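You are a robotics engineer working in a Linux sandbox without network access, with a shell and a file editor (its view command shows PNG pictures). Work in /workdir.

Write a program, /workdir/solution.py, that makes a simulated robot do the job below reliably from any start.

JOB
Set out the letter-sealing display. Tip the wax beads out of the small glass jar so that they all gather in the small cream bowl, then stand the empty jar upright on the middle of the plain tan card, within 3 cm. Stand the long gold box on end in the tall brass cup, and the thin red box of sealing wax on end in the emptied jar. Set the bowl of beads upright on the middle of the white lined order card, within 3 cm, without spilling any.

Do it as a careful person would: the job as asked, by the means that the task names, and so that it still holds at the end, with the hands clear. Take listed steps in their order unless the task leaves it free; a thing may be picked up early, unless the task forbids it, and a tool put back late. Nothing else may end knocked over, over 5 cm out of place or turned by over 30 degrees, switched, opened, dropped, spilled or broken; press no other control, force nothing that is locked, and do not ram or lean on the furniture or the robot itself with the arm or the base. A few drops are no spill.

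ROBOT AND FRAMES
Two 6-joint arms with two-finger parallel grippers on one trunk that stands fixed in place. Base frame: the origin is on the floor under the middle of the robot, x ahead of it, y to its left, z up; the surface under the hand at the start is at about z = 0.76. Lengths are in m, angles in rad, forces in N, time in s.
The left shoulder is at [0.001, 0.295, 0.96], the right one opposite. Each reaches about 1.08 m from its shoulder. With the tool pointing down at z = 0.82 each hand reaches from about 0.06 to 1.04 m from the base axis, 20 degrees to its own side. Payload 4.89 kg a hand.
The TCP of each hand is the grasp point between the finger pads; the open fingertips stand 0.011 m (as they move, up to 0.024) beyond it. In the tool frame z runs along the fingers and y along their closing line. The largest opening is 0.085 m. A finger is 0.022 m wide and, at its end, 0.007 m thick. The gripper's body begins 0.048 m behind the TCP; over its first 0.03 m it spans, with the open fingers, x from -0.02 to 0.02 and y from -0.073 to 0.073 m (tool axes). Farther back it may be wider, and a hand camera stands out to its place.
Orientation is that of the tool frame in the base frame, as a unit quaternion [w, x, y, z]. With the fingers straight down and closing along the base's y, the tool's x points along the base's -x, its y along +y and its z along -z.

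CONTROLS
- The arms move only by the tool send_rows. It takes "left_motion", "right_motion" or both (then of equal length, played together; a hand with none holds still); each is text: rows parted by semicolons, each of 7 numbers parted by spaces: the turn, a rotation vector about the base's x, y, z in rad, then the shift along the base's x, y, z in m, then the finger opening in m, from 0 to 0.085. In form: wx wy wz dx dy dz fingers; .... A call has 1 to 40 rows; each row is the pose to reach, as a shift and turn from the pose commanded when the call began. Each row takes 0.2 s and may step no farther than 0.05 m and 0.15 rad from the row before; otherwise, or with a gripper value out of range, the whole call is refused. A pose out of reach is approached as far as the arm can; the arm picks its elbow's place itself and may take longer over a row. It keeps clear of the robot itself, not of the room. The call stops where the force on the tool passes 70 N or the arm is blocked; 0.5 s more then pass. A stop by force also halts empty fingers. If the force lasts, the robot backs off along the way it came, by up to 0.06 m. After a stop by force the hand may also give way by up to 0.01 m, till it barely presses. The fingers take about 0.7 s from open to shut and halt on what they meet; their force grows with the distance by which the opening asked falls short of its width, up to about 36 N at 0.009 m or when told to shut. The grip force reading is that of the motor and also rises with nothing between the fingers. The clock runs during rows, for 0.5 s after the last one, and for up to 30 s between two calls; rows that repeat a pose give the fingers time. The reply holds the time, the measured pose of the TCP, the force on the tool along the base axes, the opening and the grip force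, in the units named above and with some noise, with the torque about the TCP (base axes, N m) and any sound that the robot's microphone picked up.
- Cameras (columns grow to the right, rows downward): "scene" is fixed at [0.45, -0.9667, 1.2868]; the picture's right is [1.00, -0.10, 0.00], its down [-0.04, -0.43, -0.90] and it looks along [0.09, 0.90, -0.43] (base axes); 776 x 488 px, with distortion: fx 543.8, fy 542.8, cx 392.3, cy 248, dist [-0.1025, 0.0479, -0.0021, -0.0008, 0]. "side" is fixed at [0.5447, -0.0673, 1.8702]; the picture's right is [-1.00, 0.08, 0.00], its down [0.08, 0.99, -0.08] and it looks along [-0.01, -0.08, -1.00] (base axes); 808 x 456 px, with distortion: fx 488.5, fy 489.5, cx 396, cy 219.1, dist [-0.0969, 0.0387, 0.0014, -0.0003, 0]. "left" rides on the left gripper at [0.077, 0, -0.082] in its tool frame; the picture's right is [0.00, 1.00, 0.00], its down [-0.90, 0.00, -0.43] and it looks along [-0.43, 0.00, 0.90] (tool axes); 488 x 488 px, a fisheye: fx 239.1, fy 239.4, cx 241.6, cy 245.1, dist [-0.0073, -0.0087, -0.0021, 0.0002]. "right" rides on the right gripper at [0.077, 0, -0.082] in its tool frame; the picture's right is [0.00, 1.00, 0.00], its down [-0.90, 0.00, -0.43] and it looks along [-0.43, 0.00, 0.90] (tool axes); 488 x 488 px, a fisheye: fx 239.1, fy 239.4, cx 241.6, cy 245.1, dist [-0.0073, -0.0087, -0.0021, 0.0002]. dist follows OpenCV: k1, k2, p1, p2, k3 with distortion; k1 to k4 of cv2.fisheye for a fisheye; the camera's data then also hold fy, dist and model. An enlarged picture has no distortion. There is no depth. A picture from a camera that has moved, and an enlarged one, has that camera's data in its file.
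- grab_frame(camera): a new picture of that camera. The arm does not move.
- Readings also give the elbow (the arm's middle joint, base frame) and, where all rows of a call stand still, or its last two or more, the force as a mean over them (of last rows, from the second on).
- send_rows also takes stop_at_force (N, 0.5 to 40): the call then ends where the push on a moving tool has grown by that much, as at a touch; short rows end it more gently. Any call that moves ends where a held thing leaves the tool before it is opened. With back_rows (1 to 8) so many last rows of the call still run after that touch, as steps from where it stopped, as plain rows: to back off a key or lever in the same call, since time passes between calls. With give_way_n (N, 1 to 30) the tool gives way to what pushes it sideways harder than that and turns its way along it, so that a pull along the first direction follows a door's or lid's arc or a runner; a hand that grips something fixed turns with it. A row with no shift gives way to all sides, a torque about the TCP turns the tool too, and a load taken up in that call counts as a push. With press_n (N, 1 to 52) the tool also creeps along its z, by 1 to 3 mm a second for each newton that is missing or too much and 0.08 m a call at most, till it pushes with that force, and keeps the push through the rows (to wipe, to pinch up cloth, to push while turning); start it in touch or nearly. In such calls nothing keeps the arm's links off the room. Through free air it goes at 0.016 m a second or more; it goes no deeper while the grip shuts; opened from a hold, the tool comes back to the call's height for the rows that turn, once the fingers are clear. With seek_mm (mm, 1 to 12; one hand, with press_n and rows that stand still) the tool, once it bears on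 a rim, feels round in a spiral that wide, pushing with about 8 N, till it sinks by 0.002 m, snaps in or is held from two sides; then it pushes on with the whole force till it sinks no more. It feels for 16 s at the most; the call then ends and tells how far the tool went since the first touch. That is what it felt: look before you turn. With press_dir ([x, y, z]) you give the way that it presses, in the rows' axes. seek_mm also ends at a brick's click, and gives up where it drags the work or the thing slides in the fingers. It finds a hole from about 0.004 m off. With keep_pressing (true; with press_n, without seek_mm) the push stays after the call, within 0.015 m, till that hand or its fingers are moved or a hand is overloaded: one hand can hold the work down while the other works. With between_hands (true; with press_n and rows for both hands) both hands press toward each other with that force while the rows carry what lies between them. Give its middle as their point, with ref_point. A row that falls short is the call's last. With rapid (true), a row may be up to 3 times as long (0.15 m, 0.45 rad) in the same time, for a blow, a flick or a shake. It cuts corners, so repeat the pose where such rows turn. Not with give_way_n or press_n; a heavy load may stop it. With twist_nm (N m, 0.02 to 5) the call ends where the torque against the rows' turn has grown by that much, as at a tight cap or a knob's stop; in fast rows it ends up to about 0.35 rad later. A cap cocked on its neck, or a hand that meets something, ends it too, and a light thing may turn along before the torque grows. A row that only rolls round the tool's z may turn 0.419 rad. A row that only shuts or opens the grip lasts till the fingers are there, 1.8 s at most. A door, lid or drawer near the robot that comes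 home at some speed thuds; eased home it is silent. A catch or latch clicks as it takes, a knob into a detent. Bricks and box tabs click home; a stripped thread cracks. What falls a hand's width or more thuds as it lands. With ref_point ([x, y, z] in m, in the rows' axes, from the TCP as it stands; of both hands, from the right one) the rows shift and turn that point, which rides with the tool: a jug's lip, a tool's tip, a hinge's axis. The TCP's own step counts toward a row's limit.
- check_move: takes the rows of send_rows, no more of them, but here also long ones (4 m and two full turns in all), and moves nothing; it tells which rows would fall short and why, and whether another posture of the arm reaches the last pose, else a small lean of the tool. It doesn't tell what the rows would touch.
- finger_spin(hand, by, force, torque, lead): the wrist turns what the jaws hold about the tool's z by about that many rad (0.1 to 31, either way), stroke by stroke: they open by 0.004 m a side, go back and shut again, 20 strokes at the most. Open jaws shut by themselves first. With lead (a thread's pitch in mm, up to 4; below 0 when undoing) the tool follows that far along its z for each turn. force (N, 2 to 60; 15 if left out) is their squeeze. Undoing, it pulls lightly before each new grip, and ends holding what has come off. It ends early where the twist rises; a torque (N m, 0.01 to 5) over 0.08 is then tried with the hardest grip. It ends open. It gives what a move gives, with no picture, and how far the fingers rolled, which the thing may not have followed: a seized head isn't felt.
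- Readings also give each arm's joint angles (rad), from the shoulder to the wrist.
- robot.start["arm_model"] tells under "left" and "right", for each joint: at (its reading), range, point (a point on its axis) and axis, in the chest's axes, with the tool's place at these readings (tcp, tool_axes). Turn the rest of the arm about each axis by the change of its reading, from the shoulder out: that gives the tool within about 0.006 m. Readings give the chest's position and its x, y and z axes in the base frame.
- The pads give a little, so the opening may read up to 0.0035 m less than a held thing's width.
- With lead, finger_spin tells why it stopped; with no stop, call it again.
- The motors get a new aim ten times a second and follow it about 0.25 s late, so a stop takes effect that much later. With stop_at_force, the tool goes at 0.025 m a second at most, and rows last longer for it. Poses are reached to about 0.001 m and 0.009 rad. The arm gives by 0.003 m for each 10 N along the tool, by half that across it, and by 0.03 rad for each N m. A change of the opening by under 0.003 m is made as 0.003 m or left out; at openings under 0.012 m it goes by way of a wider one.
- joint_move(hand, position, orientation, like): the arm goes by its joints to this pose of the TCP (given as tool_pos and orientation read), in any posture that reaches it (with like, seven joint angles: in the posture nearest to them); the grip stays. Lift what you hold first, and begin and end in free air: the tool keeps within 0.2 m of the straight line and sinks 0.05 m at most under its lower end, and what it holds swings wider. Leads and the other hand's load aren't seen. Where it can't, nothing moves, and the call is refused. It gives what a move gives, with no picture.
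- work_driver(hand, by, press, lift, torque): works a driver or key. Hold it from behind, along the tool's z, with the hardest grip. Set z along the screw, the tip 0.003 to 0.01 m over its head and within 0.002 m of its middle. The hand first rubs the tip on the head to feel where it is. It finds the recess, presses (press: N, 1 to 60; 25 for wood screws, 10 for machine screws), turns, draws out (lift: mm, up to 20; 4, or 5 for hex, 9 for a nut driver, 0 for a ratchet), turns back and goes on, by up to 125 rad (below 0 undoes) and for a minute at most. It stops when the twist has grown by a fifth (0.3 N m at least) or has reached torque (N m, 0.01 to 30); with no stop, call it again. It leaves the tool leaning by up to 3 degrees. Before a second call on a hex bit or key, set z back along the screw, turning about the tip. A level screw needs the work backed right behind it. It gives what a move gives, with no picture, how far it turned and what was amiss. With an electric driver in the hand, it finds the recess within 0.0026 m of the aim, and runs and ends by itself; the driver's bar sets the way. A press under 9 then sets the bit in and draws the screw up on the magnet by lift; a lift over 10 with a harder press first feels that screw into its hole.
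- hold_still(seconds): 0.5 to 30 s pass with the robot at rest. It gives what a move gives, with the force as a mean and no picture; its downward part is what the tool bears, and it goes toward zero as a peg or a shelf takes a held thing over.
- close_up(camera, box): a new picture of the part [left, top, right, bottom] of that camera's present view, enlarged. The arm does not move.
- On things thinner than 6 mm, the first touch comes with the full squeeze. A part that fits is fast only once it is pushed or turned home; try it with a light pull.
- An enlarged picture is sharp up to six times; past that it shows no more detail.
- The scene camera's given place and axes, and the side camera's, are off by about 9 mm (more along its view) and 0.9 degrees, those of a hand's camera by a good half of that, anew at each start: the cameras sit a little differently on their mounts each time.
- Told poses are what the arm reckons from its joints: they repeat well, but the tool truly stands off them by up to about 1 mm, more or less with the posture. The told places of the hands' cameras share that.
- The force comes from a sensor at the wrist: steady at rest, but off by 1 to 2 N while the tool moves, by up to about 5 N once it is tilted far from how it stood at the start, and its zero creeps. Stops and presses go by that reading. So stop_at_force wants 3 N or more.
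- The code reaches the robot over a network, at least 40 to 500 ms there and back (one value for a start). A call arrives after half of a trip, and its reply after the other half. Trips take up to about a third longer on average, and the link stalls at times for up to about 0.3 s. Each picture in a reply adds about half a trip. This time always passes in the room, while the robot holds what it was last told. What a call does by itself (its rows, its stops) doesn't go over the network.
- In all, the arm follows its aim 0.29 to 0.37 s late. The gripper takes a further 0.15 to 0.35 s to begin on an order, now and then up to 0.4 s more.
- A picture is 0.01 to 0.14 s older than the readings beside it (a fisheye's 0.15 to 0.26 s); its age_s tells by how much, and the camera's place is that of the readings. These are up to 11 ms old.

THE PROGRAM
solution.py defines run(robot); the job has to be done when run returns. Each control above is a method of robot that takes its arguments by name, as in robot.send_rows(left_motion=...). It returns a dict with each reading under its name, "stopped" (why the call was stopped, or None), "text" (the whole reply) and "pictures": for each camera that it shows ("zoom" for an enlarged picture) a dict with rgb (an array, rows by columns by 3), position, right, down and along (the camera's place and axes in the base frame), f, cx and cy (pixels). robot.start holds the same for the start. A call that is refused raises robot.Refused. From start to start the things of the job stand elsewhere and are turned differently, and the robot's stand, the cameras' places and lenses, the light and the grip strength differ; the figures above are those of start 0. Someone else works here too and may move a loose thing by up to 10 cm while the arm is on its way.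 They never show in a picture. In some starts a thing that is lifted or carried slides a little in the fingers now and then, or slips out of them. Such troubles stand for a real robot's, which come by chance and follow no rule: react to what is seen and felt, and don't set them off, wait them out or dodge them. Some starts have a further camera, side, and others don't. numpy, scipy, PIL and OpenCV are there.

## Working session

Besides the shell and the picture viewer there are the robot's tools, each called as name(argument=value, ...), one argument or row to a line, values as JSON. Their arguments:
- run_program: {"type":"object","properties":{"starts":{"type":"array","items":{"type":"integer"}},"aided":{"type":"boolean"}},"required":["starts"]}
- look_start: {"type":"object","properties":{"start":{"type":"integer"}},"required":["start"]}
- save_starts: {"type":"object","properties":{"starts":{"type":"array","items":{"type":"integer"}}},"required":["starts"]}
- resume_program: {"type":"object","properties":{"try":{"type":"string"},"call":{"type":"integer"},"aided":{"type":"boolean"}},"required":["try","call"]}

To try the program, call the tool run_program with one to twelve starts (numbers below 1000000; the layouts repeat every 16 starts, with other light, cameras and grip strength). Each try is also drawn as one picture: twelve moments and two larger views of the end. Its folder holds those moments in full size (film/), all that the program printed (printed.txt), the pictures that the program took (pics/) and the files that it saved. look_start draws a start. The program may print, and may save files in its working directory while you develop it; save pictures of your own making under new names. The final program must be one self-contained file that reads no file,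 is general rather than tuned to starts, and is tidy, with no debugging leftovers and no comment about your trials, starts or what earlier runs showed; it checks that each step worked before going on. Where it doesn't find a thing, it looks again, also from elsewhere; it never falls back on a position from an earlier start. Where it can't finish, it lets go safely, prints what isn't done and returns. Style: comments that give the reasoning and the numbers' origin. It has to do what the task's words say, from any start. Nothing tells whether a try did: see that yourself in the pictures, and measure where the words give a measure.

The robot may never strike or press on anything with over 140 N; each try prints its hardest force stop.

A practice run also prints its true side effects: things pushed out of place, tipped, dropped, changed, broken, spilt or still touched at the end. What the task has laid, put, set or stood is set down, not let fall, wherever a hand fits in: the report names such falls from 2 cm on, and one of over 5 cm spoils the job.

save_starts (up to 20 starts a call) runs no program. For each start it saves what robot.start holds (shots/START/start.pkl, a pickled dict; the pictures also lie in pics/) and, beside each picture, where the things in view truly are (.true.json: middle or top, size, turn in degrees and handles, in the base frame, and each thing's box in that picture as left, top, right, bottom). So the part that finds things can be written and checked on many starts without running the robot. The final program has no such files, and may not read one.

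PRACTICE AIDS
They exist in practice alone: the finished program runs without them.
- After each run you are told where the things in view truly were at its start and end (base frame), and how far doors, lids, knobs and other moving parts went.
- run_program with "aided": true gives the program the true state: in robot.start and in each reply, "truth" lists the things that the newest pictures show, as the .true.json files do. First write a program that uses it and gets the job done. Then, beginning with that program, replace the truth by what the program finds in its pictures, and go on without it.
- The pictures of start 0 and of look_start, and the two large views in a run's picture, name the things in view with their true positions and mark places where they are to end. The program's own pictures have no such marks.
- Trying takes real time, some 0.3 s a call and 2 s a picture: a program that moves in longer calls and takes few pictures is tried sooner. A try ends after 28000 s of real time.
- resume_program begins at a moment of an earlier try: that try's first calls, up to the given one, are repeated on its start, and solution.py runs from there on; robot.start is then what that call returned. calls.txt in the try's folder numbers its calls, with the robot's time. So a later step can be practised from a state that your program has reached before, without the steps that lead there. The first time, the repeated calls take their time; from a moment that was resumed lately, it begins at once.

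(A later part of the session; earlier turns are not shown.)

```bash
cd /workdir && cat dev/p3_find.py
```

```text
# ---------------------------------------------------------------- finding things

class Kind:
    """What a thing looks like from above: the outline of its top, that top's height and its colour.

    size is (radius,) for a rim or (length, width) for a flat top. A thin rim shows as a bright line,
    any other outline as the edge of a bright or a dark patch. tint holds the least red level and the ranges
    of green/red and of blue/green, wide enough for the cameras' casts.
    """

    def __init__(self, name, size, height, tint, edge="bright", inked=False):
        self.name, self.size, self.height, self.tint, self.inked = name, size, height, tint, inked
        self.thin, self.sign = edge == "line", -1 if edge == "dark" else 1
        self.round, self.solid = len(size) == 1, height > 0.005
        if self.round:
            self.normals = np.array([level(a) for a in np.linspace(0, 2 * np.pi, 96, endpoint=False)])
            self.outline = size[0] * self.normals
            self.sides = np.arange(96) // 24
        else:
            rows = []
            for side in range(4):
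                out, along = level(side * np.pi / 2), level((side + 1) * np.pi / 2)
                half = size[1 - side % 2] / 2 - 0.002
                rows += [(*(out * size[side % 2] / 2 + along * s), *out, side)
                         for s in np.linspace(-half, half, int(8 + 2 * half / 0.005))]
            self.outline, self.normals, self.sides = np.split(np.array(rows), [3, 6], axis=1)
            self.sides = self.sides.ravel()
        # A vessel's colour is read near its rim, clear of what it may hold.
        shares = (0.78, 0.84, 0.9) if self.round else (0.15, 0.3, 0.45, 0.6, 0.72)
        self.inside = np.array([self.outline * share for share in shares])

    def tinted(self, rgb):
        """0 to 1: how well each colour suits this thing."""
        least, green, blue = self.tint
        r, g, b = (rgb[..., k] + 1 for k in range(3))
        within = lambda x, span: np.clip(1 - np.maximum(span[0] - x, x - span[1]) / 0.07, 0, 1)
        return np.clip((r - 0.7 * least) / (0.3 * least), 0, 1) * within(g / r, green) * within(b / g, blue)


GOLD, RED = (110, (0.67, 0.88), (0.42, 0.63)), (70, (0.2, 0.5), (0.55, 1.05))
JAR = Kind("glass jar", (0.0305,), 0.085, (1, (0.0, 1.1), (0.6, 1.15)), edge="line")
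# Through the mouth of the empty jar, its foot shows as a second ring.
EMPTY_JAR = Kind(JAR.name, JAR.size, JAR.height, JAR.tint, edge="line")
EMPTY_JAR.outline = np.vstack([JAR.outline, 0.0295 * JAR.normals - 0.083 * UP])
EMPTY_JAR.normals = np.vstack([JAR.normals, JAR.normals])
BOWL = Kind("cream bowl", (0.0555,), 0.049, (120, (0.76, 1.02), (0.68, 0.98)))
CUP = Kind("brass cup", (0.0426,), 0.099, (25, (0.42, 0.68), (0.0, 0.42)), edge="line")
TAN_CARD = Kind("tan card", (0.127, 0.076), 0.001, (150, (0.74, 1.0), (0.64, 0.87)))
ORDER_CARD = Kind("order card", (0.148, 0.105), 0.001, (170, (0.88, 1.1), (0.9, 1.08)), inked=True)
# A box may lie on either of its long faces.
GOLD_BOX = [Kind("gold box", (0.1, 0.038), 0.031, GOLD), Kind("gold box", (0.1, 0.031), 0.038, GOLD)]
RED_BOX = [Kind("red box", (0.108, 0.014), 0.046, RED), Kind("red box", (0.108, 0.046), 0.014, RED)]
# What shows of a box that stands in its vessel.
ENDS = {"gold box": Kind("gold box", (0.038, 0.031), 0.104, (80, (0.6, 0.88), (0.38, 0.65))),
        "red box": Kind("red box", (0.046, 0.014), 0.112, (50, (0.3, 0.68), (0.55, 1.05)), edge="dark")}


class Thing:
    """A kind at a pose: `top` is the middle of its outline, `axes` are its length, width and up."""

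    def __init__(self, kind, top, axes=np.eye(3)):
        self.kind, self.top, self.axes = kind, np.array(top, float), axes

    def world(self, points):
        return points @ self.axes.T + self.top

    def moved(self, shift, spin=np.zeros(3)):
        return Thing(self.kind, self.top + shift, turn(spin) @ self.axes)

    def grounded(self):
        """The same thing, let down on the table."""
        middle = self.top - self.kind.height / 2 * self.axes[:, 2]
        yaw = np.arctan2(-self.axes[0, 1], self.axes[1, 1])
        return Thing(self.kind, [*middle[:2], TABLE + self.kind.height], turn(yaw * UP))

    def carried(self, p, R):
        """From the tool frame to the base frame, with the tool at (p, R)."""
        return Thing(self.kind, R @ self.top + p, R @ self.axes)

    def in_hand(self, p, R):
        return self.carried(-R.T @ p, R.T)

    def apart(self, other):
        """The most that a point of the outline lies off the other one's, whichever way round."""
        gaps = norm(self.world(self.kind.outline)[:, None] - other.world(other.kind.outline), axis=-1)
        ends = abs(self.axes[:, 0] @ other.axes[:, 1]) * self.kind.size[0] / 2
        coarse = gaps.min(1).max() - 0.003
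        return max(norm(self.top - other.top), coarse, 0 if self.kind.round else ends)

    def tool_pose(self, load):
        """Where the tool has to be for its load to lie here."""
        R = self.axes @ load.axes.T
        return self.top - R @ load.top, R

    def balls(self, spacing=0.008, radius=0.003):
        """Balls on its outside, at most `spacing` apart."""
        kind = self.kind
        span = lambda size: np.linspace(-size / 2, size / 2, int(size / spacing) + 2)
        depths = span(kind.height) + kind.height / 2
        if kind.round:
            ring = kind.outline[::max(1, int(spacing * 15 / kind.size[0]))]
            # The bowl is close to a half ball, the other vessels are cylinders.
            shares = np.sqrt(1 - (depths / 0.056) ** 2) if kind is BOWL else np.ones(len(depths))
            points = np.vstack([ring * share - depth * UP for depth, share in zip(depths, shares)])
        else:
            points = np.stack(np.meshgrid(span(kind.size[0]), span(kind.size[1]), -depths), -1).reshape(-1, 3)
        return np.column_stack([self.world(points), np.full(len(points), radius)])

    def beside(self, points):
        """How far points lie outside its outline, seen along its up axis."""
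        own = abs((points - self.top) @ self.axes)
        if self.kind.round:
            return np.hypot(own[..., 0], own[..., 1]) - self.kind.size[0]
        return outside(own[..., 0] - self.kind.size[0] / 2, own[..., 1] - self.kind.size[1] / 2)

    def gap(self, points):
        half = self.kind.height / 2
        return outside(self.beside(points), abs((points - self.top) @ self.axes[:, 2] + half) - half)


def brightness(rgb):
    """Red and green tell all these things from the table; the root evens out bright and dim light."""
    return np.sqrt(0.6 * rgb[..., 0] + 0.4 * rgb[..., 1] + 4)


def edge_fields(kind, grey):
    """Unit-size edge directions, and the weights with which an outline of given normals reads them."""
    grey = cv2.GaussianBlur(grey, (0, 0), 0.8)
    slope = lambda image, axis: np.gradient(image, axis=axis)
    gx, gy = slope(grey, 0), slope(grey, 1)
    if kind.thin:
        fields = -np.dstack([slope(gx, 0), np.sqrt(2, dtype=np.float32) * slope(gx, 1), slope(gy, 1)])
        return fields / np.sqrt((fields ** 2).sum(2, keepdims=True) + 0.1 ** 2)
    fields = -kind.sign * np.dstack([gx, gy])
    return fields / np.sqrt((fields ** 2).sum(2, keepdims=True) + 0.3 ** 2)


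def candidates(kind, views, grid, count):
    """The places where a kind's outline and colour best match the views, all redrawn at its height."""
    z = TABLE + kind.height
    total, weight = 0, 0
    for view in views:
        rgb, free = view.plan(grid, z)
        # A view counts less the more it looks from the side, where a thing's flanks blur its outline.
        share = cv2.erode(free.astype(np.float32), np.ones((5, 5))) / (
            1 + (grid.distance(view.eye) / (0.7 * float(view.eye[2] - z))) ** 4)
        total = total + np.dstack([edge_fields(kind, brightness(rgb)), kind.tinted(rgb)]) * share[..., None]
        weight = weight + share
    layers = cv2.split((total / (weight + 0.03)[..., None]).astype(np.float32))
    reach = int(norm(kind.outline, axis=1).max() / grid.cell) + 2

    def summed(layer, points, values):
        kernel = np.zeros((2 * reach + 1,) * 2, np.float32)
        np.add.at(kernel, tuple(np.rint(points[:, :2] / grid.cell).astype(int).T + reach), values / len(points))
        return cv2.filter2D(layer, -1, kernel, borderType=cv2.BORDER_CONSTANT)

    best, yaws = np.full(grid.shape, -9.0), np.zeros(grid.shape)
    for yaw in [0.0] if kind.round else rad(np.arange(0, 180, 4)):
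        R = turn(yaw * UP)
        nx, ny = (kind.normals @ R.T).T[:2]
        reads = [nx * nx, np.sqrt(2) * nx * ny, ny * ny] if kind.thin else [nx, ny]
        score = sum(summed(layer, kind.outline @ R.T, read) for layer, read in zip(layers, reads))
        score += 0.4 * summed(layers[-1], kind.inside.reshape(-1, 3) @ R.T, 1.0)
        yaws[score > best], best = yaw, np.maximum(score, best)
    found = []
    for _ in range(count):
        cell = np.unravel_index(best.argmax(), grid.shape)
        found.append(Thing(kind, [*grid.xy[cell], z], turn(yaws[cell] * UP)))
        best[grid.distance(grid.xy[cell]) < 0.015] = -9
    return found


def edges(thing, view, reach):
    """Search across the outline for its edge: its pixels and normals, and where it is in view and clear."""
    kind, step = thing.kind, 0.00025
    points, normals = thing.world(kind.outline), kind.normals @ thing.axes.T
    width = max(norm(thing.top - view.eye) / view.focal[0], 0.0005)
    gap = int(round((max(1.5 * width, 0.002 if kind is CUP else 0.003) if kind.thin else 1.3 * width) / step))
    count = int(reach / step)
    offsets = np.arange(-count - gap, count + gap + 1) * step
    rgb, free = view.colours(points[:, None] + offsets[:, None] * normals[:, None])
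    rgb = cv2.GaussianBlur(np.dstack([brightness(rgb), np.sqrt(rgb + 4)]), (0, 0), sigmaX=0.5 * width / step, sigmaY=0.5)
    inner, here, outer = rgb[:, :-2 * gap], rgb[:, gap:-gap], rgb[:, 2 * gap:]
    if kind.thin:
        answer = (here - 0.5 * (inner + outer) - 0.25 * abs(inner - outer))[..., 0]
    else:
        # Against glare or white paper the step goes the other way, or is one of colour; it counts for half.
        answer = np.maximum(kind.sign * (inner - outer)[..., 0], 0.5 * abs(inner - outer).max(-1))
    offsets = offsets[gap:-gap]
    pick = (answer * (1 - 0.4 * (offsets / reach) ** 2)).argmax(1)
    peak = answer[np.arange(len(points)), pick]
    # The middle of the peak, to less than a step.
    near = np.clip(answer - 0.7 * peak[:, None], 1e-9, None) * (abs(offsets - offsets[pick, None]) < 0.0015)
    spots = points + ((near @ offsets) / near.sum(1))[:, None] * normals
    pixels = view.pixel(spots)
    tangent = view.pixel(spots + 0.001 * np.cross(thing.axes[:, 2], normals)) - pixels
    across = tangent[:, ::-1] * [1, -1] / norm(tangent, axis=1, keepdims=True)
    seen = free.all(1)
    return pixels, across, seen, seen & (peak > (0.15 if kind.thin else 0.5))


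# A freedom is a shift and a turn, of the size by which a fit may well be off at its start.
ON_TABLE = np.diag([0.004, 0.004, 0, 0, 0, 0.07])[[0, 1, 5]]
SURE, CERTAIN = 0.6, 0.87


def fit(thing, view, freedoms=ON_TABLE, reaches=(0.005, 0.0025, 0.002)):
    """Pull the outline onto the edges in a view; also tells which points are in view, and which on an edge."""
    kind, x = thing.kind, np.zeros(len(freedoms))
    metres = norm(thing.top - view.eye) / view.focal[0]
    at = lambda x: thing.moved(*np.split(x @ freedoms, 2))
    for reach in reaches:
        pixels, across, seen, sharp = edges(at(x), view, reach)
        misses = lambda x: ((view.pixel(at(x).world(kind.outline)) - pixels) * across).sum(1) * metres
        slopes = np.column_stack([misses(x + 0.1 * unit) - misses(x) for unit in np.eye(len(x))]) / 0.1
        for _ in range(5):
            # Edges share their errors with their neighbours, so each counts as good to only 2 mm.
            weights = sharp / (1 + (4 * misses(x) / reach) ** 2) / 0.002 ** 2
            x = x - np.linalg.solve(slopes.T * weights @ slopes + np.eye(len(x)), slopes.T * weights @ misses(x) + x)
    # Bright things bloom by about a pixel; the bowl is hand-made and a millimetre out of round.
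    return at(x), seen, sharp & (abs(misses(x)) < 0.0008 + 0.6 * metres + (0.001 if kind is BOWL else 0))


def rated(thing, view):
    """A candidate, fitted to a view and scored from 0 to 1.

    The score is the share of the outline that lies on an edge, with extra weight on its worst quarter,
    lowered where the colours in and around it are wrong.
    """
    kind = thing.kind
    thing, seen, hit = fit(thing, view)
    quarters = [kind.sides == k for k in range(4) if seen[kind.sides == k].sum() >= 4]
    shares = [hit[quarter].sum() / seen[quarter].sum() for quarter in quarters]
    inside, free = view.colours(thing.world(kind.inside))
    if len(shares) < 3 or free.sum() < 20:
        return 0.0, thing
    score = (0.6 * np.mean(shares) + 0.4 * min(shares)) * (0.7 + 0.1 * (len(shares) - 1))
    score *= min(1.0, 0.4 + seen.mean()) * (0.2 + 0.8 * min(1.0, kind.tinted(inside)[free].mean() / 0.6))
    if not kind.thin:
        # Where the same colour goes on beyond the outline, this is part of something larger.
        beyond = view.colours(thing.world(kind.outline + 0.005 * kind.normals)[None])[0][0]
        alike = norm(beyond / np.median(inside[free], axis=0).clip(20) - 1, axis=1) < 0.35
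        score *= 1 - 0.8 * max(0.0, (alike & seen).sum() / seen.sum() - 0.1)
    return score * (inked(thing, view) if kind.inked else 1.0), thing


def track(thing, view):
    """The thing, if a view bears out that it is still where it was; part of its outline is enough for that."""
    fitted, seen, hit = fit(thing, view)
    #DBG
    track.last = (seen.mean(), hit.sum() / max(seen.sum(), 1), fitted.apart(thing))
    #END
    if seen.mean() > 0.3 and hit.sum() > 0.7 * seen.sum() and fitted.apart(thing) < 0.007:
        return fitted
    return None


def inked(thing, view):
    """1 for a card with rules and writing on it, 0.3 for a blank one."""
    half = np.array(thing.kind.size) / 2 - 0.008
    x, y = np.meshgrid(*[np.arange(-h, h, 0.001) for h in half])
    rgb, free = view.colours(thing.world(np.dstack([x, y, 0 * x])))
    grey = cv2.GaussianBlur(rgb.mean(2), (0, 0), 1.0)
    paper = cv2.morphologyEx(grey, cv2.MORPH_CLOSE, np.ones((11, 11)))
    marks = (grey < 0.95 * paper) & (cv2.erode(free.astype(np.uint8), np.ones((15, 15))) > 0)
    return 0.3 + 0.7 * min(1.0, marks.mean() / 0.01)


def beads(vessel, view):
    """The share of a vessel's floor that red beads cover; one bead is about 2 % of the jar's."""
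    x, y = np.meshgrid(*[np.arange(-0.026, 0.0265, 0.001)] * 2)
    rgb, free = view.colours(np.dstack([x, y, 0 * x]) + [*vessel.top[:2], TABLE + 0.008])
    return np.mean((rgb[..., 1] < 0.55 * rgb[..., 0])[free & (np.hypot(x, y) < 0.026)].tolist() or 0)


def find(kinds, views, near=None, within=0.15):
    """(score, thing) of the best match, on the whole table or near a place."""
    grid = Grid((0.12, -0.62), (1.16, 0.56), 0.002) if near is None else \
        Grid(near[:2] - within - 0.08, near[:2] + within + 0.08, 0.002)
    found = []
    for kind in kinds:
        for thing in candidates(kind, views, grid, 4):
            found.append((0.0, thing))
            if near is None or norm(thing.top[:2] - near[:2]) < within:
                showing = [v for v in views if v.colours(thing.world(kind.outline)[None])[1].mean() > 0.4]
                showing.sort(key=lambda v: norm(v.eye[:2] - thing.top[:2]))
                found += [rated(thing, view) for view in showing[:3]]
    #DBG
    find.all = sorted(found, key=lambda match: -match[0])
    #END
    return max(found, key=lambda match: match[0])


# ---------------------------------------------------------------- how a load lies in the fingers

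def stripe(box, view, panel):
    """Measure a held box's upper face in a view: on the red box, the panel inside the gold border.

    The view is redrawn on the plane of `box`, in which the face, about `panel` wide, need no longer lie.
    Returns the places along that plane where the face comes out of the fingers and where it ends, and
    its widths there; None if no such stripe shows.
    """
    length, width = box.kind.size
    cell, half = width / 140, 105
    along, across = np.arange(-length / 2, length / 2 + 0.025, 0.0004), np.arange(-half, half + 1) * cell
    x, y = np.meshgrid(along, across, indexing="ij")
    rgb, free = view.colours(box.world(np.dstack([x, y, 0 * x])))
    first = np.nonzero(~free[:, 25:-25].all(1) & (along < 0.02))[0].max(initial=0) + 1
    along, rows = along[first:], np.arange(len(along) - first)
    gap = max(2, int(round(1.2 * norm(box.top - view.eye) / view.focal[0] / cell)))
    root = cv2.GaussianBlur(np.sqrt(rgb[first:] + 4), (0, 0), sigmaX=gap / 3, sigmaY=1)
    step = norm(np.roll(root, gap, 1) - np.roll(root, -gap, 1), axis=-1)
    # Sheen changes the colour smoothly, so the face's sides are the first sharp steps out from its middle.
    sides = np.array([step[:, half::-1], step[:, half:]])
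    crossed = np.maximum.accumulate(np.pad(sides, ((0, 0), (0, 0), (2 * gap + 1, 0))), axis=2)[..., :half + 1]
    edge = sides / (sides + 1.5) / (1 + (crossed / 2.5) ** 2)
    # Try all pairs of straight sides: the face may be from a third farther off to a fifth nearer.
    ends = np.array(list(product(*[np.arange(least, 1.25, 0.012) for least in (0.68, 0.5)])))
    scale = ends[:, :1] + (ends[:, 1:] - ends[:, :1]) * rows / rows[-1]
    signs, foot, best = np.array([-1, 1])[:, None, None], (view.eye - box.top) @ box.axes[:, 1], -np.inf
    for offset in np.linspace(-0.002, 0.002, 11):
        tried = np.rint((scale * panel / 2 + signs * (offset + foot * (1 - scale))) / cell).astype(int).clip(0, half)
        left, right = edge[0, rows, tried[0]], edge[1, rows, tried[1]]
        runs = np.cumsum(left + right + np.minimum(left, right) - 0.7, axis=1)
        if runs.max() > best:
            k = runs.max(1).argmax()
            best, run, columns = runs.max(), runs[k], tried[:, k]
    # It ends where the sides end and the colour down the middle jumps; a border makes two jumps in 2 mm.
    middle = np.median(root[:, half - 25:half + 26], axis=1)
    jump = np.pad(norm(middle[4:] - middle[:-4], axis=1), 2)
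    last = np.argmax(run + 30 * jump ** 2 / (jump ** 2 + 1))
    if last < 30 or run[last] < 0.1 * last:
        return None
    last += np.argmax(jump[last - 9:last + 3] > 0.4 * jump[last]) - 9
    last += np.argmax(np.diff(jump[last:], append=0) < 0)
    # The sides to less than a cell, and the straight lines through them.
    window = (columns[..., None] + np.arange(-gap - 1, gap + 2)).clip(0, half)[:, :last - 5]
    peaks = np.take_along_axis(sides[:, :last - 5], window, 2)
    near = np.clip(peaks - 0.6 * peaks.max(2, keepdims=True), 1e-9, None)
    places = (near * window).sum(2) / near.sum(2)
    trust = np.take_along_axis(edge[:, :last - 5], np.rint(places[..., None]).astype(int), 2)[..., 0]
    miss, widths = places - columns[:, :last - 5], 0
    for side in (0, 1):
        for _ in range(4):
            line = np.polyfit(rows[:last - 5], places[side], 1, w=trust[side] / (1 + (miss[side] / 1.5) ** 2) + 1e-6)
            miss[side] = places[side] - np.polyval(line, rows[:last - 5])
        widths = widths + cell * np.polyval(line, [0, last])
    #DBG
    stripe.last = (rgb[first:], last, run[last] / last, [(-places[0] * cell, trust[0]), (places[1] * cell, trust[1])], across)
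    #END
    return along[[0, last]], widths


def from_stripe(box, view, places, widths, panel):
    """Where a box lies that shows as this stripe: each end is as much farther off as it looks too narrow."""
    near, far = (view.eye + (box.world(np.array([place, 0, 0])) - view.eye) * panel / width
                 for place, width in zip(places, widths))
    side = box.axes[:, 1]
    length = far - near - ((far - near) @ side) * side
    length /= norm(length)
    top = far - (box.kind.size[0] - box.kind.size[1] + panel) / 2 * length
    return Thing(box.kind, top - ((top - box.top) @ side) * side, np.column_stack([length, side, cross(length, side)]))


def settled(vessel, view, empty):
    """A held vessel as a view shows it. It can only have slid, most likely down, and turned between the pads."""
    x, y, z = view.tool_axes.T
    freedoms = np.array([(*0.004 * x, 0, 0, 0), (*0.004 * z, 0, 0, 0), (0, 0, 0, *0.04 * y)])
    rings, arm, fits = Thing(EMPTY_JAR, vessel.top, vessel.axes) if empty else vessel, vessel.top - view.tool_at, []
    # The rim alone hardly tells a turn; but a full vessel hangs plumb by its weight.
    for drop, angle in product((0, 0.007, 0.014, 0.021), np.linspace(-0.48, 0.48, 13) if empty else [0]):
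        fitted, seen, hit = fit(rings.moved(turn(angle * y) @ arm - arm - drop * UP, angle * y), view, freedoms)
        # Of fits that are about as good, the one with the least change wins.
        change = norm(fitted.top - vessel.top) + 0.1 * norm(fitted.axes[:, 2] - vessel.axes[:, 2])
        fits.append((hit.sum() - 500 * change, hit.sum() > max(30, 0.6 * seen.sum()), fitted))
    _, sure, fitted = max(fits, key=lambda found: found[0])
    return Thing(vessel.kind, fitted.top, fitted.axes) if sure else vessel
```

```bash
cd /workdir && cat dev/p1_arm.py dev/p4_plan.py
```

```text
# ---------------------------------------------------------------- one arm

class Arm:
    """Kinematics, motion and camera of one arm. The left arm is the mirror image of the right one."""

    def __init__(self, robot, side):
        self.robot, self.side = robot, side
        self.mirror = np.array([1.0, 1.0 if side == "right" else -1.0, 1.0])
        model = robot.start["arm_model"][side]
        point, axis = np.array(model["point"]), np.array(model["axis"])
        across = lambda v: norm(v - (v @ axis[1]) * axis[1])
        self.base = (point[0] + robot.start["chest position"]) * self.mirror
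        self.upper, self.fore = across(point[3] - point[1]), across(point[4] - point[3])
        self.offset = abs((point[5] - point[0]) @ axis[1])
        self.wrist = abs((point[6] - point[5]) @ axis[5])
        self.hand = abs((model["tcp"] - point[5]) @ axis[6])
        self.limits = np.delete(np.array(model["range"]), 2, 0)
        self.reply = robot.start
        self.p, self.R = self.measured()
        self.opening = min(OPEN, self.width)
        eye, axes = camera_pose(robot.start["pictures"][side])
        self.camera, self.mount = (self.R.T @ (eye - self.p), self.R.T @ axes), np.zeros(6)
        self.pixels = min(robot.start["pictures"][side]["rgb"].shape[:2])
        self.grip = self.load = None  # how the fingers hold what, the latter as a Thing in the tool frame
        self.trail = []  # the poses passed since the last one in free air

    def read(self, name):
        return np.array(self.reply[f"{self.side}_{name}"])

    @property
    def width(self):
        return float(self.read("width"))

    @property
    def pose(self):
        return self.p, self.R

    def holding(self):
        """Empty fingers go on to the opening asked: 10 mm under the load's width, or shut."""
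        return self.load is not None and self.width > max(self.grip.width - 0.005, 0.002)

    def measured(self):
        return self.read("tool_pos"), Rotation.from_quat(np.roll(self.read("orientation"), -1)).as_matrix()

    def solve(self, p, R):
        """Joint angles (elbow up, wrist as at the start) and the links as balls; None out of reach."""
        x, z = R[:, 0] * self.mirror, R[:, 2] * self.mirror
        w = p * self.mirror - self.hand * z - self.base
        out = np.hypot(w[0], w[1])
        if out < self.offset + 0.02:
            return None
        pan = np.arctan2(w[1], w[0]) - np.arcsin(self.offset / out)
        u, n = level(pan), level(pan + np.pi / 2)
        e = cross(z, n)
        e /= norm(e) + 1e-12
        v = w - self.wrist * e
        bend = ((v @ u) ** 2 + v[2] ** 2 - self.upper ** 2 - self.fore ** 2) / (2 * self.upper * self.fore)
        if abs(bend) > 1:
            return None
        elbow = np.arccos(bend)
        lift = np.arctan2(v @ u, v[2]) - np.arctan2(self.fore * np.sin(elbow), self.upper + self.fore * bend)
        q = np.array([pan, lift, elbow, lift + elbow - np.arctan2(-e[2], e @ u),
                      np.arccos(min(max(z @ n, -1), 1)), np.arctan2(x @ cross(e, z), -x @ e)])
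        joints = np.array([UP, self.offset * n, self.upper * (np.sin(lift) * u + np.cos(lift) * UP), v, w])
        return q, np.column_stack([(LINKS[:, :5] @ joints + self.base) * self.mirror, LINKS[:, 5]])

    def axes_at(self, q):
        """The tool's axes at these joint angles."""
        u, n = level(q[0]), level(q[0] + np.pi / 2)
        pitch = q[1] + q[2] - q[3]
        e = np.cos(pitch) * u - np.sin(pitch) * UP
        z = np.sin(q[4]) * cross(n, e) + np.cos(q[4]) * n
        x = (np.sin(q[5]) * cross(e, z) - np.cos(q[5]) * e) * self.mirror
        z = z * self.mirror
        return np.column_stack([x, cross(z, x), z])

    def slack(self, q):
        """Least angle left before a joint's limit, a stretched elbow or a flat wrist, over rows of angles."""
        return min(np.min(q - self.limits[:, 0]), np.min(self.limits[:, 1] - q), np.min(q[:, 2]) - 0.2,
                   np.pi / 2 - np.max(abs(q[:, 4] - np.pi / 2)) - 0.25)

    def play(self, poses, **options):
        """Send poses as rows; returns why the robot stopped, or None."""
        for first in range(0, len(poses), 40):
            part = poses[first:first + 40]
            rows = [[*turn_of(R @ self.R.T), *(p - self.p), self.opening] for p, R in part]
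            text = ";".join(" ".join(f"{v:.5f}" for v in row) for row in rows)
            try:
                self.reply = self.robot.send_rows(**{self.side + "_motion": text}, **options)
            except self.robot.Refused as refusal:
                return str(refusal)
            p, R = self.measured()
            off = [norm(p - q) / 0.006 + norm(turn_of(R @ S.T)) / 0.04 for q, S in part]
            self.trail.append(self.pose)
            if self.reply["stopped"] or off[-1] > 1.5:
                self.trail += part[:int(np.argmin(off))]
                self.p, self.R = p, R
                return self.reply["stopped"] or "it fell short"
            self.trail += part[:-1]
            self.p, self.R = part[-1]
        return None

    def follow(self, path, speed=0.2, spin=0.6, **options):
        """Follow a fine list of poses at up to `speed` m/s and `spin` rad/s, easing in and out."""
        path = [self.pose] + list(path)
        legs = [max(norm(b[0] - a[0]) / speed, norm(turn_of(b[1] @ a[1].T)) / spin, 1e-6)
                for a, b in zip(path, path[1:])]
        clock = np.concatenate([[0], np.cumsum(legs)])
        count = int(np.ceil(clock[-1] / 0.2)) + (2 if clock[-1] > 0.3 else 0)
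        index = np.arange(count)
        pace = np.minimum(np.minimum(index + 1, count - index), 3).astype(float)
        poses = []
        for t in np.cumsum(pace) / pace.sum() * clock[-1]:
            k = min(np.searchsorted(clock, t) - 1, len(legs) - 1)
            (p0, R0), (p1, R1), s = path[k], path[k + 1], (t - clock[k]) / legs[k]
            poses.append((p0 + s * (p1 - p0), turn(s * turn_of(R1 @ R0.T)) @ R0))
        return self.play(poses, **options)

    def go(self, path, **options):
        """Follow a path on which nothing should be met."""
        stopped = self.follow(path, **options)
        if stopped:
            raise Trouble(f"the {self.side} arm stopped: {stopped}")

    def back_out(self):
        """Return to free air the way the hand came."""
        way_back, self.trail = self.trail[::-1], []
        if way_back:
            self.follow(way_back, speed=0.05, spin=0.3)
        self.trail = []

    def fingers(self, opening):
        self.opening = float(np.clip(opening, 0, OPEN))
        self.play([self.pose] * 2)
        return self.width

    def look(self):
        """A picture at rest: the arm lags by 0.4 s and a fisheye picture by up to 0.3 s more."""
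        self.reply = self.robot.hold_still(seconds=0.5)
        picture = self.robot.grab_frame(camera=self.side)["pictures"][self.side]
        return View(picture, self.camera, self.mount, min(self.width, OPEN))

    def close_up(self, pixels):
        """An enlarged picture of the part of the last view that holds these pixels."""
        box = np.concatenate([pixels.min(0) - 4, pixels.max(0) + 4]).clip(0, self.pixels)
        picture = self.robot.close_up(camera=self.side, box=[int(edge) for edge in box])["pictures"]["zoom"]
        return View(picture, self.camera, self.mount, min(self.width, OPEN))


# The links as balls. A row weighs five vectors (up, the shoulder's side offset, the elbow, and the two
# wrist joints) and ends with a radius: the stand and upper arm (7 rows), the forearm (4), the wrist (3).
LINKS = np.array([(-0.1, 0, 0, 0, 0, 0.075), (0, 0, 0, 0, 0, 0.075)]
                 + [(0, 1, s, 0, 0, 0.068) for s in np.linspace(0, 1, 5)]
                 + [(0, -s, 1 - s, s, 0, 0.05) for s in (0, 0.25, 0.5, 0.75)]
                 + [(0, -1, 0, 1, 0, 0.062), (0, 0, 0, 1, 0, 0.062), (0, 0, 0, 0, 1, 0.062)])


# ---------------------------------------------------------------- keeping clear

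def gaps(balls, others):
    """For each ball, the gap to the nearest of the others."""
    apart = norm(balls[..., :, None, :3] - others[..., None, :, :3], axis=-1)
    return (apart - others[..., None, :, 3]).min(-1) - balls[..., 3]


def parked(arm):
    """Where an arm waits while the other one works: high up, out at its own side."""
    return np.array([0.36, -0.52, 1.15]) * arm.mirror, leaning(0, 0, False)


class Space:
    """What one arm has to keep clear of: the table and what is on it, the wall and the robot itself."""

    def __init__(self, arm, other, relief, things, wall):
        self.arm, self.relief, self.things, self.wall = arm, relief, things, wall
        self.other = np.vstack([other.solve(*parked(other))[1], placed(hand_balls(OPEN)[-9:], *parked(other))])

    def room(self, points):
        """How far points are from the things in the room."""
        x, z = points[..., 0], points[..., 2] - TABLE
        # The plate that carries the arms reaches to x = 0.17 and stands 0.04 m above the table.
        # Tall things along the wall rise out of the relief; until there is one, stay above its reach.
        found = [outside(x - 0.17, z - 0.04), outside(self.wall - x, 0.24 - z),
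                 self.relief.gap(points) if self.relief else z - 0.18]
        return np.min(found + [thing.gap(points) for thing in self.things], axis=0)

    def risk(self, poses, balls, smooth=False):
        """Near 0 for poses with room to spare, about 1 where it gets tight, infinite where it can't be done."""
        solved = []
        for pose in poses:
            solved.append(self.arm.solve(*pose))
            if solved[-1] is None:
                return np.inf
        q, links = (np.array(part) for part in zip(*solved))
        slack = self.arm.slack(q)
        # A jump of a joint means that it would have to pass through its limit.
        if slack < 0 or np.max(abs(np.diff(q, axis=0)), initial=0) > (0.7 if smooth else 2.5):
            return np.inf
        moving = np.concatenate([[placed(balls, *pose) for pose in poses], links[:, 7:]], axis=1)
        radius = moving[0, :, 3]
        gap = np.minimum(self.room(moving[..., :3]), moving[..., 2] - TABLE + 0.002) - radius
        large = radius > 0.01
        hand = large & (np.arange(len(radius)) < len(balls))
        gap[:, large] = np.minimum(gap[:, large], gaps(moving[:, large], self.other) - 0.02)
        own = min(gaps(moving[:, hand], links[:, :11]).min(), gaps(links[:, -3:], links[:, :6]).min())
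        #DBG
        self.last = (slack, gap.min(0), own)
        #END
        # The relief is good to 4 mm: by that much a finger may seem to overlap it and still fit.
        if gap.min() < -0.004 or gap[:, large].min() < -0.001 or own < 0.008:
            return np.inf
        # Large parts are known less well and want more room: clear plastic hardly shows in the relief.
        return (np.exp(-gap[:, ~large].min() / 0.004) * 2 + np.exp(-gap[:, large].min() / 0.008) * 3
                + np.exp(-gap[:, large].min() / 0.03) + np.exp(-own / 0.015) + 2 * np.exp(-slack / 0.1))

    def detour(self, pose, other):
        """A small cost for how far the joints have to turn between two poses."""
        ends = [self.arm.solve(*end) for end in (pose, other or pose)]
        return 0.1 * norm(ends[0][0] - ends[1][0]) if all(ends) else 0.0

    def route(self, goal):
        """The least roundabout of several arcs to a pose that has room all along.

        An upright load is only turned about the plumb line. Otherwise the wrist turns joint by joint,
        which keeps it inside its limits.
        """
        (p0, R0), (p1, R1), arm = self.arm.pose, goal, self.arm
        load = arm.load.balls(0.025, 0.002) if arm.load else np.zeros((0, 4))
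        balls = np.vstack([hand_balls(arm.opening), load])
        upright = bool(arm.load and arm.load.kind.round)
        if arm.solve(p0, R0) is None or arm.solve(p1, R1) is None:
            raise Trouble(f"the {arm.side} arm doesn't reach that far")
        q0, q1 = arm.solve(p0, R0)[0], arm.solve(p1, R1)[0]
        shares = np.linspace(0, 1, int(8 + norm(p1 - p0) / 0.025 + abs(q1 - q0).max() / 0.25))[1:]
        if upright:
            change = R1 @ R0.T
            yaw = np.arctan2(change[1, 0], change[0, 0])
            rest = turn_of(turn(-yaw * UP) @ change)
            turns = [[turn(s * angle * UP) @ turn(s * rest) @ R0 for s in shares]
                     for angle in (yaw, yaw - np.copysign(2 * np.pi, yaw))]
        else:
            turns = [[arm.axes_at(q0 + s * (q1 - q0)) for s in shares]]
        aside = level(np.arctan2(*(p1 - p0)[1::-1]) + np.pi / 2)
        # A vessel is carried low, so it rather goes round a thing than over it, be that early or late on its way.
        bulges = [(side, peak) for side in (-0.05, 0.05, -0.1, 0.1, -0.16, 0.16, -0.23, 0.23)
                  for peak in ((0.5, 0.25, 0.75) if upright else (0.5,))]
        arcs = sorted(((10 if upright else 1) * lift + abs(side) + 0.5 * k, lift, side, peak, k)
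                      for lift in (0, 0.02, 0.04, 0.07, 0.11, 0.16) for k in range(len(turns))
                      for side, peak in [(0, 0.5)] + bulges)
        ends = self.risk([goal], balls) + min(self.risk([arm.pose], balls), 3)
        best, least = None, np.inf
        for detour, lift, side, peak, k in arcs:
            if detour + ends / 2 > least:
                break
            out = side * np.sin(np.interp(shares, (0, peak, 1), (0, np.pi / 2, np.pi)))
            up = lift * np.interp(shares, (0, 0.25, 0.75, 1), (0, 1, 1, 0))
            places = p0 + np.column_stack([shares, out, up]) @ [p1 - p0, aside, UP]
            path = list(zip(places, turns[k]))
            cost = detour + max(self.risk(path, balls, smooth=True), ends / 2)
            if arm.load and cost < least:
                # A load may sag in the fingers, so it had better have nothing close under it either.
                under = np.array([placed(load, p - (0.012 if upright else 0.025) * UP, R)[:, :3] for p, R in path])
                steps = norm(np.diff(places, axis=0, prepend=[p0]), axis=1)
                cost += 3 * steps @ np.exp(-self.room(under).min(1).clip(0) / 0.01)
            if cost < least:
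                best, least = path, cost
        if best is None:
            raise Trouble(f"the {arm.side} arm has no free way")
        return best


# ---------------------------------------------------------------- ways to hold, pour and set down

HEADINGS = rad(np.arange(0, 360, 12))
FLOOR = 0.004  # thickness of the jar's and the cup's bottom


class Grip:
    """A way to hold a kind of thing, given by the tool's pose in the thing's own frame."""

    def __init__(self, kind, spot, axes, width, opening, way_in, cost=0.0):
        self.load = Thing(kind, np.zeros(3)).in_hand(np.array(spot), axes)
        self.width, self.opening, self.cost = width, opening, cost
        self.release = opening if kind.round else width + 0.005
        self.way_in = np.array(way_in) @ axes  # stops on the way, in the tool frame

    def poses(self, thing):
        p, R = thing.tool_pose(self.load)
        return [(p + R @ stop, R) for stop in self.way_in]

    def way_out(self, p, R):
        """The way from a load that was let go: back as the hand came, but straight up off a box in a vessel."""
        if self.load.kind.round:
            return [(p + R @ stop, R) for stop in self.way_in[::-1]]
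        return [(p + rise * UP, R) for rise in (0, 0.05, 0.11)]


def grips(kind):
    if kind is JAR:
        # From the side, so that the jar can be tipped right over in front of the hand. The TCP stays
        # 5 mm short of the axis and 33 mm under the rim, which leaves the palm 8 mm of room.
        return [Grip(kind, (-0.005, 0, -0.033), leaning(0, rad(lean), True), 0.064, OPEN,
                     [(-0.05, 0, 0.09), (-0.025, 0, 0.05), (0, 0, 0)], cost) for lean, cost in ((60, 0), (52, 0.3))]
    if kind is BOWL:
        # The bowl is wider than the jaws: pinch its wall. That leans out by 13 degrees and is straight
        # for 28 mm under the rim; the tips take 25 mm of it, which is still well above the beads.
        slope = turn(rad(13) * level(np.pi / 2))
        return [Grip(kind, (0.053, 0, -0.001), slope @ leaning(side, 0, False), 0.005, 0.022,
                     [(0.0125, 0, 0.1), (0.0085, 0, 0.0375), (0, 0, 0)]) for side in (np.pi / 2, -np.pi / 2)]
    # A box is taken near one end, so that the fingers stay above the vessel's rim. The fingers lean
    # toward the other end; a quarter turn later they point forward and down, which reaches farthest.
    return box_grips(kind, (0.002, 0.006, 0.012, 0.022), (22, 29, 36, 43))


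def box_grips(kind, insets, leans, spares=(0.0045, 0.008, 0.014), bites=(0.018, 0.023, 0.028)):
    """Grips across a box, by how far from its end they are, the fingers' lean in degrees, the spare
    opening on the way in, and how far the pads' lowest corners reach down the box's sides."""
    length, width = kind.size
    found = []
    for inset, lean, spare, bite in product(insets, rad(leans), spares, {min(b, kind.height - 0.002) for b in bites}):
        over = tip_reach(width) * np.cos(lean) + 0.011 * abs(np.sin(lean)) - bite
        cost = 2 * np.exp(-spare / 2 / 0.004) + 60 * (0.028 - bite) + 1.5 * np.exp(-inset / 0.008)
        found.append(Grip(kind, (inset - length / 2, 0, over), leaning(0, lean, True), width, width + spare,
                          [(0, 0, 0.1), (0, 0, 0.045), (0, 0, 0)], cost))
    return found


def spins(thing):
    """The same thing, turned in all the ways that make no difference to it."""
    if thing.kind.round:
        return [Thing(thing.kind, thing.top, turn(heading * UP)) for heading in HEADINGS]
    return [thing.moved(0, angle * UP) for angle in (0, np.pi)]


# The pouring lip's way: tilt in degrees, distance short of the bowl's middle, height over its rim.
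# The jar's flank passes 5 mm over the near rim, so the beads fall as little as they can.
POUR = np.array([(0, 0.075, 0.06), (25, 0.042, 0.05), (45, 0.024, 0.04), (60, 0.016, 0.029), (75, 0.014, 0.0165),
                 (90, 0.012, 0.006), (105, 0.012, 0.005), (125, 0.012, 0.006)])


def pouring(load, bowl, heading, tilts):
    """Tool poses that tip the jar over the bowl, away from the hand."""
    poses = []
    for tilt in tilts:
        short, over = (np.interp(tilt, POUR[:, 0], POUR[:, k]) for k in (1, 2))
        axes = turn(heading * UP) @ turn(rad(tilt) * level(np.pi / 2))
        lip = bowl.top - short * level(heading) + over * UP
        poses.append(Thing(JAR, lip - 0.032 * axes[:, 0], axes).tool_pose(load))
    return poses


def standing(load, target, heading):
    """The tool pose at which its load stands on a card, or on end in a vessel."""
    kind = load.kind
    if kind.round:
        return Thing(kind, target.top + kind.height * UP, turn(heading * UP)).tool_pose(load)
    axes = turn(heading * UP) @ turn(np.pi / 2 * level(np.pi / 2))
    # The cup has room to stand the box 6 mm toward its far side, which lets the fingers in deeper.
    middle = target.top + (FLOOR - target.kind.height + kind.size[0] / 2) * UP
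    aside = kind.height / 2 - (0.006 if target.kind is CUP else 0)
    return Thing(kind, middle + aside * axes[:, 2], axes).tool_pose(load)


def sinking(load, target, heading, opening):
    """The lowest pose at which the opened hand stays 3 mm off a vessel's wall, and how far the load then hangs."""
    p, R = standing(load, target, heading)
    if load.kind.round:
        return p, R, 0.0
    hand = placed(hand_balls(opening), p, R)
    # The wall lies between 5 mm inside and 1 mm outside the bright line of the rim.
    beside = np.maximum(abs(target.beside(hand[:, :3]) + 0.002) - 0.003, 0)
    over = np.sqrt(np.maximum((hand[:, 3] + 0.003) ** 2 - beside ** 2, 0))
    hang = max(0.0, np.max(np.where(over > 0, target.top[2] + over - hand[:, 2], 0)))
    return p + hang * UP, R, hang
```

```bash
cd /workdir && sed -n 1,300p dev/p5_job.py
```

```text
# ---------------------------------------------------------------- the job

KINDS = {"jar": [JAR], "bowl": [BOWL], "cup": [CUP], "tan card": [TAN_CARD], "order card": [ORDER_CARD],
         "gold box": GOLD_BOX, "red box": RED_BOX}
# What goes where, in the order asked; the jar is emptied on its way.
STEPS = {"jar": "tan card", "gold box": "cup", "red box": "jar", "bowl": "order card"}

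# Where the right hand's camera looks over the table from (the left one's is mirrored): its place, the
# hand's heading and lean in degrees, and whether the camera is on top. The turns between the views
# are what shows how the camera sits.
SURVEY = [((0.36, -0.25, 1.14), 0, 0, False), ((0.42, -0.04, 1.12), 20, 0, False),
          ((0.60, -0.20, 1.12), 0, 8, False), ((0.60, -0.06, 1.12), -70, 20, True),
          ((0.84, -0.08, 1.10), -10, 32, True), ((0.86, -0.22, 1.10), 45, 32, True),
          ((0.76, -0.14, 1.12), 70, 25, True), ((0.68, -0.34, 1.12), 90, 25, True),
          ((0.50, -0.36, 1.12), 110, 25, True)]


def cheapest(options):
    return min(options, key=lambda option: option[0])


class Job:
    def __init__(self, robot):
        self.arms = [Arm(robot, side) for side in ("right", "left")]
        self.relief = None
        self.things = {}  # by name, where each thing stands or last stood
        self.lost = set()  # those that have to be looked for before going on
        self.boxed = set()  # the boxes that stand in their vessels
        self.held = None  # the name of what is in a hand
        self.panel = None  # how wide the face of a held box shows
        self.stops = 0  # how often the hand was stopped since it took that
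        self.missed = []  # the places and openings of grasps that have failed since the last good one
        self.mishaps = Counter()
        self.poured = False

    def contents(self, vessel):
        return [box for box in self.boxed if STEPS[box] == vessel]

    def place(self, name, thing):
        for box in self.contents(name):
            self.things[box] = self.things[box].moved(thing.top - self.things[name].top)
        self.things[name] = thing

    # ---- moving about

    def other(self, arm):
        return self.arms[arm is self.arms[0]]

    def space(self, arm, *without):
        without = (*without, self.held, *self.contents(self.held))
        things = [thing for name, thing in self.things.items() if name not in without and thing.kind.solid]
        wall = max([0.97] + [thing.top[0] for thing in self.things.values()]) + 0.035
        return Space(arm, self.other(arm), self.relief, things, wall)

    def park(self, arm):
        if norm(arm.p - parked(arm)[0]) > 0.01:
            arm.go(self.space(arm).route(parked(arm)))
            arm.trail = []

    def travel(self, arm, goal):
        """Take an empty hand through free air; the other arm makes way first."""
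        self.park(self.other(arm))
        arm.go(self.space(arm).route(goal))
        arm.trail = []

    # ---- looking

    def survey(self):
        """Look the table over with both hands, to find the things and what stands in the way."""
        views = []
        for arm in self.arms:
            own = []
            for place, heading, lean, camera_up in SURVEY:
                R = leaning(rad(heading) * arm.mirror[1], rad(lean), camera_up)
                self.travel(arm, (np.array(place) * arm.mirror - R @ arm.camera[0], R))
                own.append(arm.look())
            arm.mount = calibrate(own)
            views += own
        self.take_in(views)

    def take_in(self, views):
        for name, kinds in KINDS.items():
            score, self.things[name] = find(kinds, views)
            if score < CERTAIN:
                self.lost.add(name)
            #DBG
            note("found", name, self.things[name], score=score)
            #END
        self.relief = Relief(views, [thing for name, thing in self.things.items() if name not in self.lost])

    def watch(self, place, earlier=()):
        """Look down on a place with the hand that gets there best, from elsewhere than in earlier views."""
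        options = []
        for arm in self.arms:
            space, balls = self.space(arm), hand_balls(OPEN)
            for heading, lean, back, rise in product(HEADINGS[::2], rad([0, 15, 30]), (0, 0.07, 0.14), (0, 0.05, 0.1)):
                R = leaning(heading, lean, True)
                eye = np.array([*place[:2], TABLE + 0.26 + rise]) - back * level(heading)
                pose = eye - R @ arm.camera[0], R
                cost = 5 * back + 3 * rise + norm(pose[0] - arm.p) + space.detour(pose, arm.pose)
                cost += sum(2 * np.exp(-norm(eye - view.eye) / 0.05) for view in earlier)
                options.append((cost + space.risk([pose], balls), arm, pose))
        _, arm, pose = cheapest(options)
        self.travel(arm, pose)
        return arm.look()

    def uncover(self, view, name):
        """Where its vessel hides a card, no outline is to be expected."""
        for vessel, card in STEPS.items():
            if card == name and vessel not in (*ENDS, *self.lost, self.held):
                view.hide(self.things[vessel].balls())

    def seek(self, name):
        """Look for a thing over the place where it was last, then round that place, then all over the table."""
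        last, views, before = self.things[name].top, [], None
        around = [last, last] + [last + 0.12 * level(heading) for heading in rad([180, 270, 90, 0])]
        for place in around + list(product((0.35, 0.6, 0.85), (-0.3, 0, 0.3))):
            views.append(self.watch(place, views))
            self.uncover(views[-1], name)
            score, thing = find(KINDS[name], views, last if len(views) <= len(around) else None, 0.2)
            #DBG
            note("seek", name, thing, views[-1], score=score)
            #END
            # A fair match will do once a further view bears it out, unless something else is known to stand there.
            fair = score > SURE and before is not None and track(before, views[-1]) and thing.apart(before) < 0.005
            if score > CERTAIN or (fair and (thing.kind.round or self.relief.gap(thing.top) > 0)):
                self.place(name, thing)
                self.relief.leave_out([thing])
                self.lost.remove(name)
                return
            before = thing
        raise Trouble(f"the {name} isn't to be seen")

    def spot(self, view, name):
        """Look for a thing where it was, else near there; returns how far it has moved, None if it isn't seen."""
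        last = self.things[name]
        self.uncover(view, name)
        thing, score = track(last, view), 1.0
        if thing is None:
            score, thing = find(KINDS[name], [view], last.top)
        #DBG
        note("spot", name, thing, view, last, score=score)
        #END
        if score < (SURE if last.kind.round else CERTAIN):
            return None
        moved = thing.apart(last) if thing.kind is last.kind else np.inf
        if moved > 0.01:
            self.relief.leave_out([thing])
        # Seen from the side a place is only good to about 4 mm, less than from above.
        sight = view.eye - thing.top
        if moved > 0.005 or sight[2] > 0.75 * norm(sight):
            self.place(name, thing)
        return moved

    def check_load(self, arm):
        """Measure how the load lies in the fingers now; returns the view, with the load masked out."""
        view = arm.look()
        if not arm.holding():
            raise Trouble(f"the {self.held} slipped out of the fingers")
        tool = view.tool_at, view.tool_axes
        load = arm.load.carried(*tool)
        if load.kind.round:
            load = settled(load, view, empty=self.held == "jar" and self.poured and not self.contents("jar"))
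        else:
            box, (length, width) = arm.grip.load.carried(*tool), load.kind.size
            corners = np.array(list(product((-0.15 * length, length / 2 + 0.025), (-0.8 * width, 0.8 * width), [0])))
            near = arm.close_up(view.pixel(box.world(corners)))
            found = stripe(box, near, self.panel or 0.85 * width)
            if found:
                # At the first look the box still lies on the table, so the face shows at its true size.
                self.panel = self.panel or found[1].mean()
                load = from_stripe(box, near, *found, self.panel)
            #DBG
            note("zoom", None, load, near, box, score=stripe.last[2] if found else -1, panel=self.panel)
            #END
        #DBG
        note("held", None, load, view, arm.load.carried(*tool))
        #END
        arm.load = load.in_hand(*tool)
        view.hide(load.balls())
        return view

    # ---- choosing

    def best_pour(self, space, load, near=None):
        """(cost, heading) of the best way to pour; the shorter the full jar's way there, the better."""
        balls = np.vstack([hand_balls(0.064), load.balls(0.03, 0.002)])
        ways = [(heading, pouring(load, self.things["bowl"], heading, POUR[:, 0])) for heading in HEADINGS]
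        return cheapest((space.risk(poses, balls) + space.detour(poses[0], near)
                         + 4 * norm(poses[0][0] - self.things["jar"].top), heading) for heading, poses in ways)

    def best_stand(self, space, grip, load, target, near=None):
        """(cost, heading) of the best way to stand a load on or in its target, and to get away again."""
        balls = hand_balls(grip.opening)
        options = []
        for heading in HEADINGS:
            p, R = standing(load, target, heading)
            hang = options[0][2] if options else sinking(load, target, heading, grip.release)[2]
            poses = grip.way_out(p + hang * UP, R)
            options.append((space.risk(poses, balls) + space.detour(poses[0], near) + 40 * hang + (hang / 0.016) ** 4, heading, hang))
        return cheapest(options)[:2]

    def doubt(self, grip, thing):
        """A cost for coming in at about the same place and with about the same opening as a grasp that failed."""
        return sum(1.5 * np.exp(-norm(grip.poses(thing)[0][0] - p) / 0.02 - abs(grip.opening - opening) / 0.003)
                   for p, opening in self.missed)

    def best_grasp(self, name, choice, later):
        """(cost, arm, grip, the thing turned to suit) of the best way to take a thing, from a choice of grips.

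        later(arm, grip) gives the cost of what is to follow, and the pose at which that begins.
        """
        thing, options = self.things[name], []
        for arm in self.arms:
            space = self.space(arm, name)
            for grip in choice:
                balls = hand_balls(grip.opening)
                ways = [(grip.cost + space.risk(grip.poses(spun), balls) + self.doubt(grip, spun), spun)
                        for spun in spins(thing)]
                options.append((cheapest(ways)[0], arm, grip, space, ways))
        best = (np.inf, None, None, None)
        for least, arm, grip, space, ways in sorted(options, key=lambda option: option[0]):
            if least < best[0]:
                rest, pose = later(arm, grip)
                best = cheapest([best] + [(cost + rest + space.detour(grip.poses(spun)[-1], pose), arm, grip, spun)
                                          for cost, spun in ways])
        return best

    def any_grasp(self, name):
        """The best way to take a box that will barely leave the table, for which nearly any grip will do."""
        choice = box_grips(self.things[name].kind, (0.003, 0.008, 0.02, 0.035, 0.05), (-12, 0, 15, 30))
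        return self.best_grasp(name, choice, lambda arm, grip: (0.0, None))

    def to_stand(self, name, target):
        def later(arm, grip):
            cost, heading = self.best_stand(self.space(arm, name, target), grip, grip.load, self.things[target])
            return cost, standing(grip.load, self.things[target], heading)
        return later

    def to_pour(self, arm, grip):
        cost, heading = self.best_pour(self.space(arm, "jar", "bowl"), grip.load)
        cost += self.to_stand("jar", "tan card")(arm, grip)[0]
        return cost, pouring(grip.load, self.things["bowl"], heading, [0])[0]

    def best_shift(self, arm, neighbour):
        """The best short, straight way for a held box to where it and its neighbour have room for a finger."""
        box, space, spaces = self.things[self.held], self.space(arm), [self.space(each) for each in self.arms]
        body, usual = box.balls(0.01, 0)[:, :3], box_grips(box.kind, [0.008], [29], [0.007], [0.023])[0]
        options = [(np.inf, np.zeros(3))]
        for heading, far in product(HEADINGS, (0.007, 0.012, 0.018, 0.025, 0.035, 0.05)):
            shift = far * level(heading)
            apart = neighbour.gap(body + shift).min()
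            if apart > 0.021 and min(space.room(body + s * shift).min() for s in (0.5, 1)) > -0.002:
                now = space.risk([(arm.p + shift, arm.R)], hand_balls(arm.grip.release))
                later = min(each.risk(usual.poses(spun.moved(shift)), hand_balls(usual.opening))
                            for each, spun in product(spaces, spins(box)))
                tight = np.exp(-space.room(body + shift).min() / 0.004) + 2 * np.exp((0.021 - apart) / 0.005)
                options.append((now / 2 + later + tight + 5 * far, shift))
        return cheapest(options)[1]

    # ---- handling

    def take(self, name, grasp):
        """Grasp a thing. It or a neighbour may be moved meanwhile, so look again at each stop on the way in."""
        cost, arm, grip, thing = grasp
        #DBG
        note("grasp", name, cost, arm, grip, thing)
        #END
        if cost == np.inf:
            self.lost.add(name)
            raise Trouble(f"there is no room to take the {name}")
        self.missed.append((grip.poses(thing)[0][0], grip.opening))
        self.travel(arm, grip.poses(thing)[0])
        arm.fingers(grip.opening)
        for stop, pace in ((1, dict(speed=0.06)), (2, dict(speed=0.02, stop_at_force=4))):
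            view = arm.look()
            moved = self.spot(view, name)
            if moved is None or moved > 0.008:
                self.lost.add(name)
                raise Trouble(f"the {name} isn't where it was")
            for other, last in list(self.things.items()):
                near = other not in (name, *self.boxed) and last.kind.solid and norm(last.top - thing.top) < 0.25
                if near and (self.spot(view, other) or 0) > 0.01:
                    raise Trouble(f"the {other} has been moved")
            thing = cheapest((norm(turn_of(spun.axes @ thing.axes.T)), spun) for spun in spins(self.things[name]))[1]
            arm.go([grip.poses(thing)[stop]], **pace)
        width = arm.fingers(0)
        #DBG
        note("width", width, arm.read("grip_force"))
        #END
        if abs(width - grip.width) > 0.0035:
            arm.fingers(grip.opening)
            self.lost.add(name)
            raise Trouble(f"the fingers closed to {1000 * width:.0f} mm on the {name}")
        arm.opening = max(0.0, width - 0.01)
        arm.grip, arm.load, arm.trail = grip, grip.load, []
        self.things[name], self.held, self.panel, self.stops, self.missed = thing, name, None, 0, []
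        return arm
```

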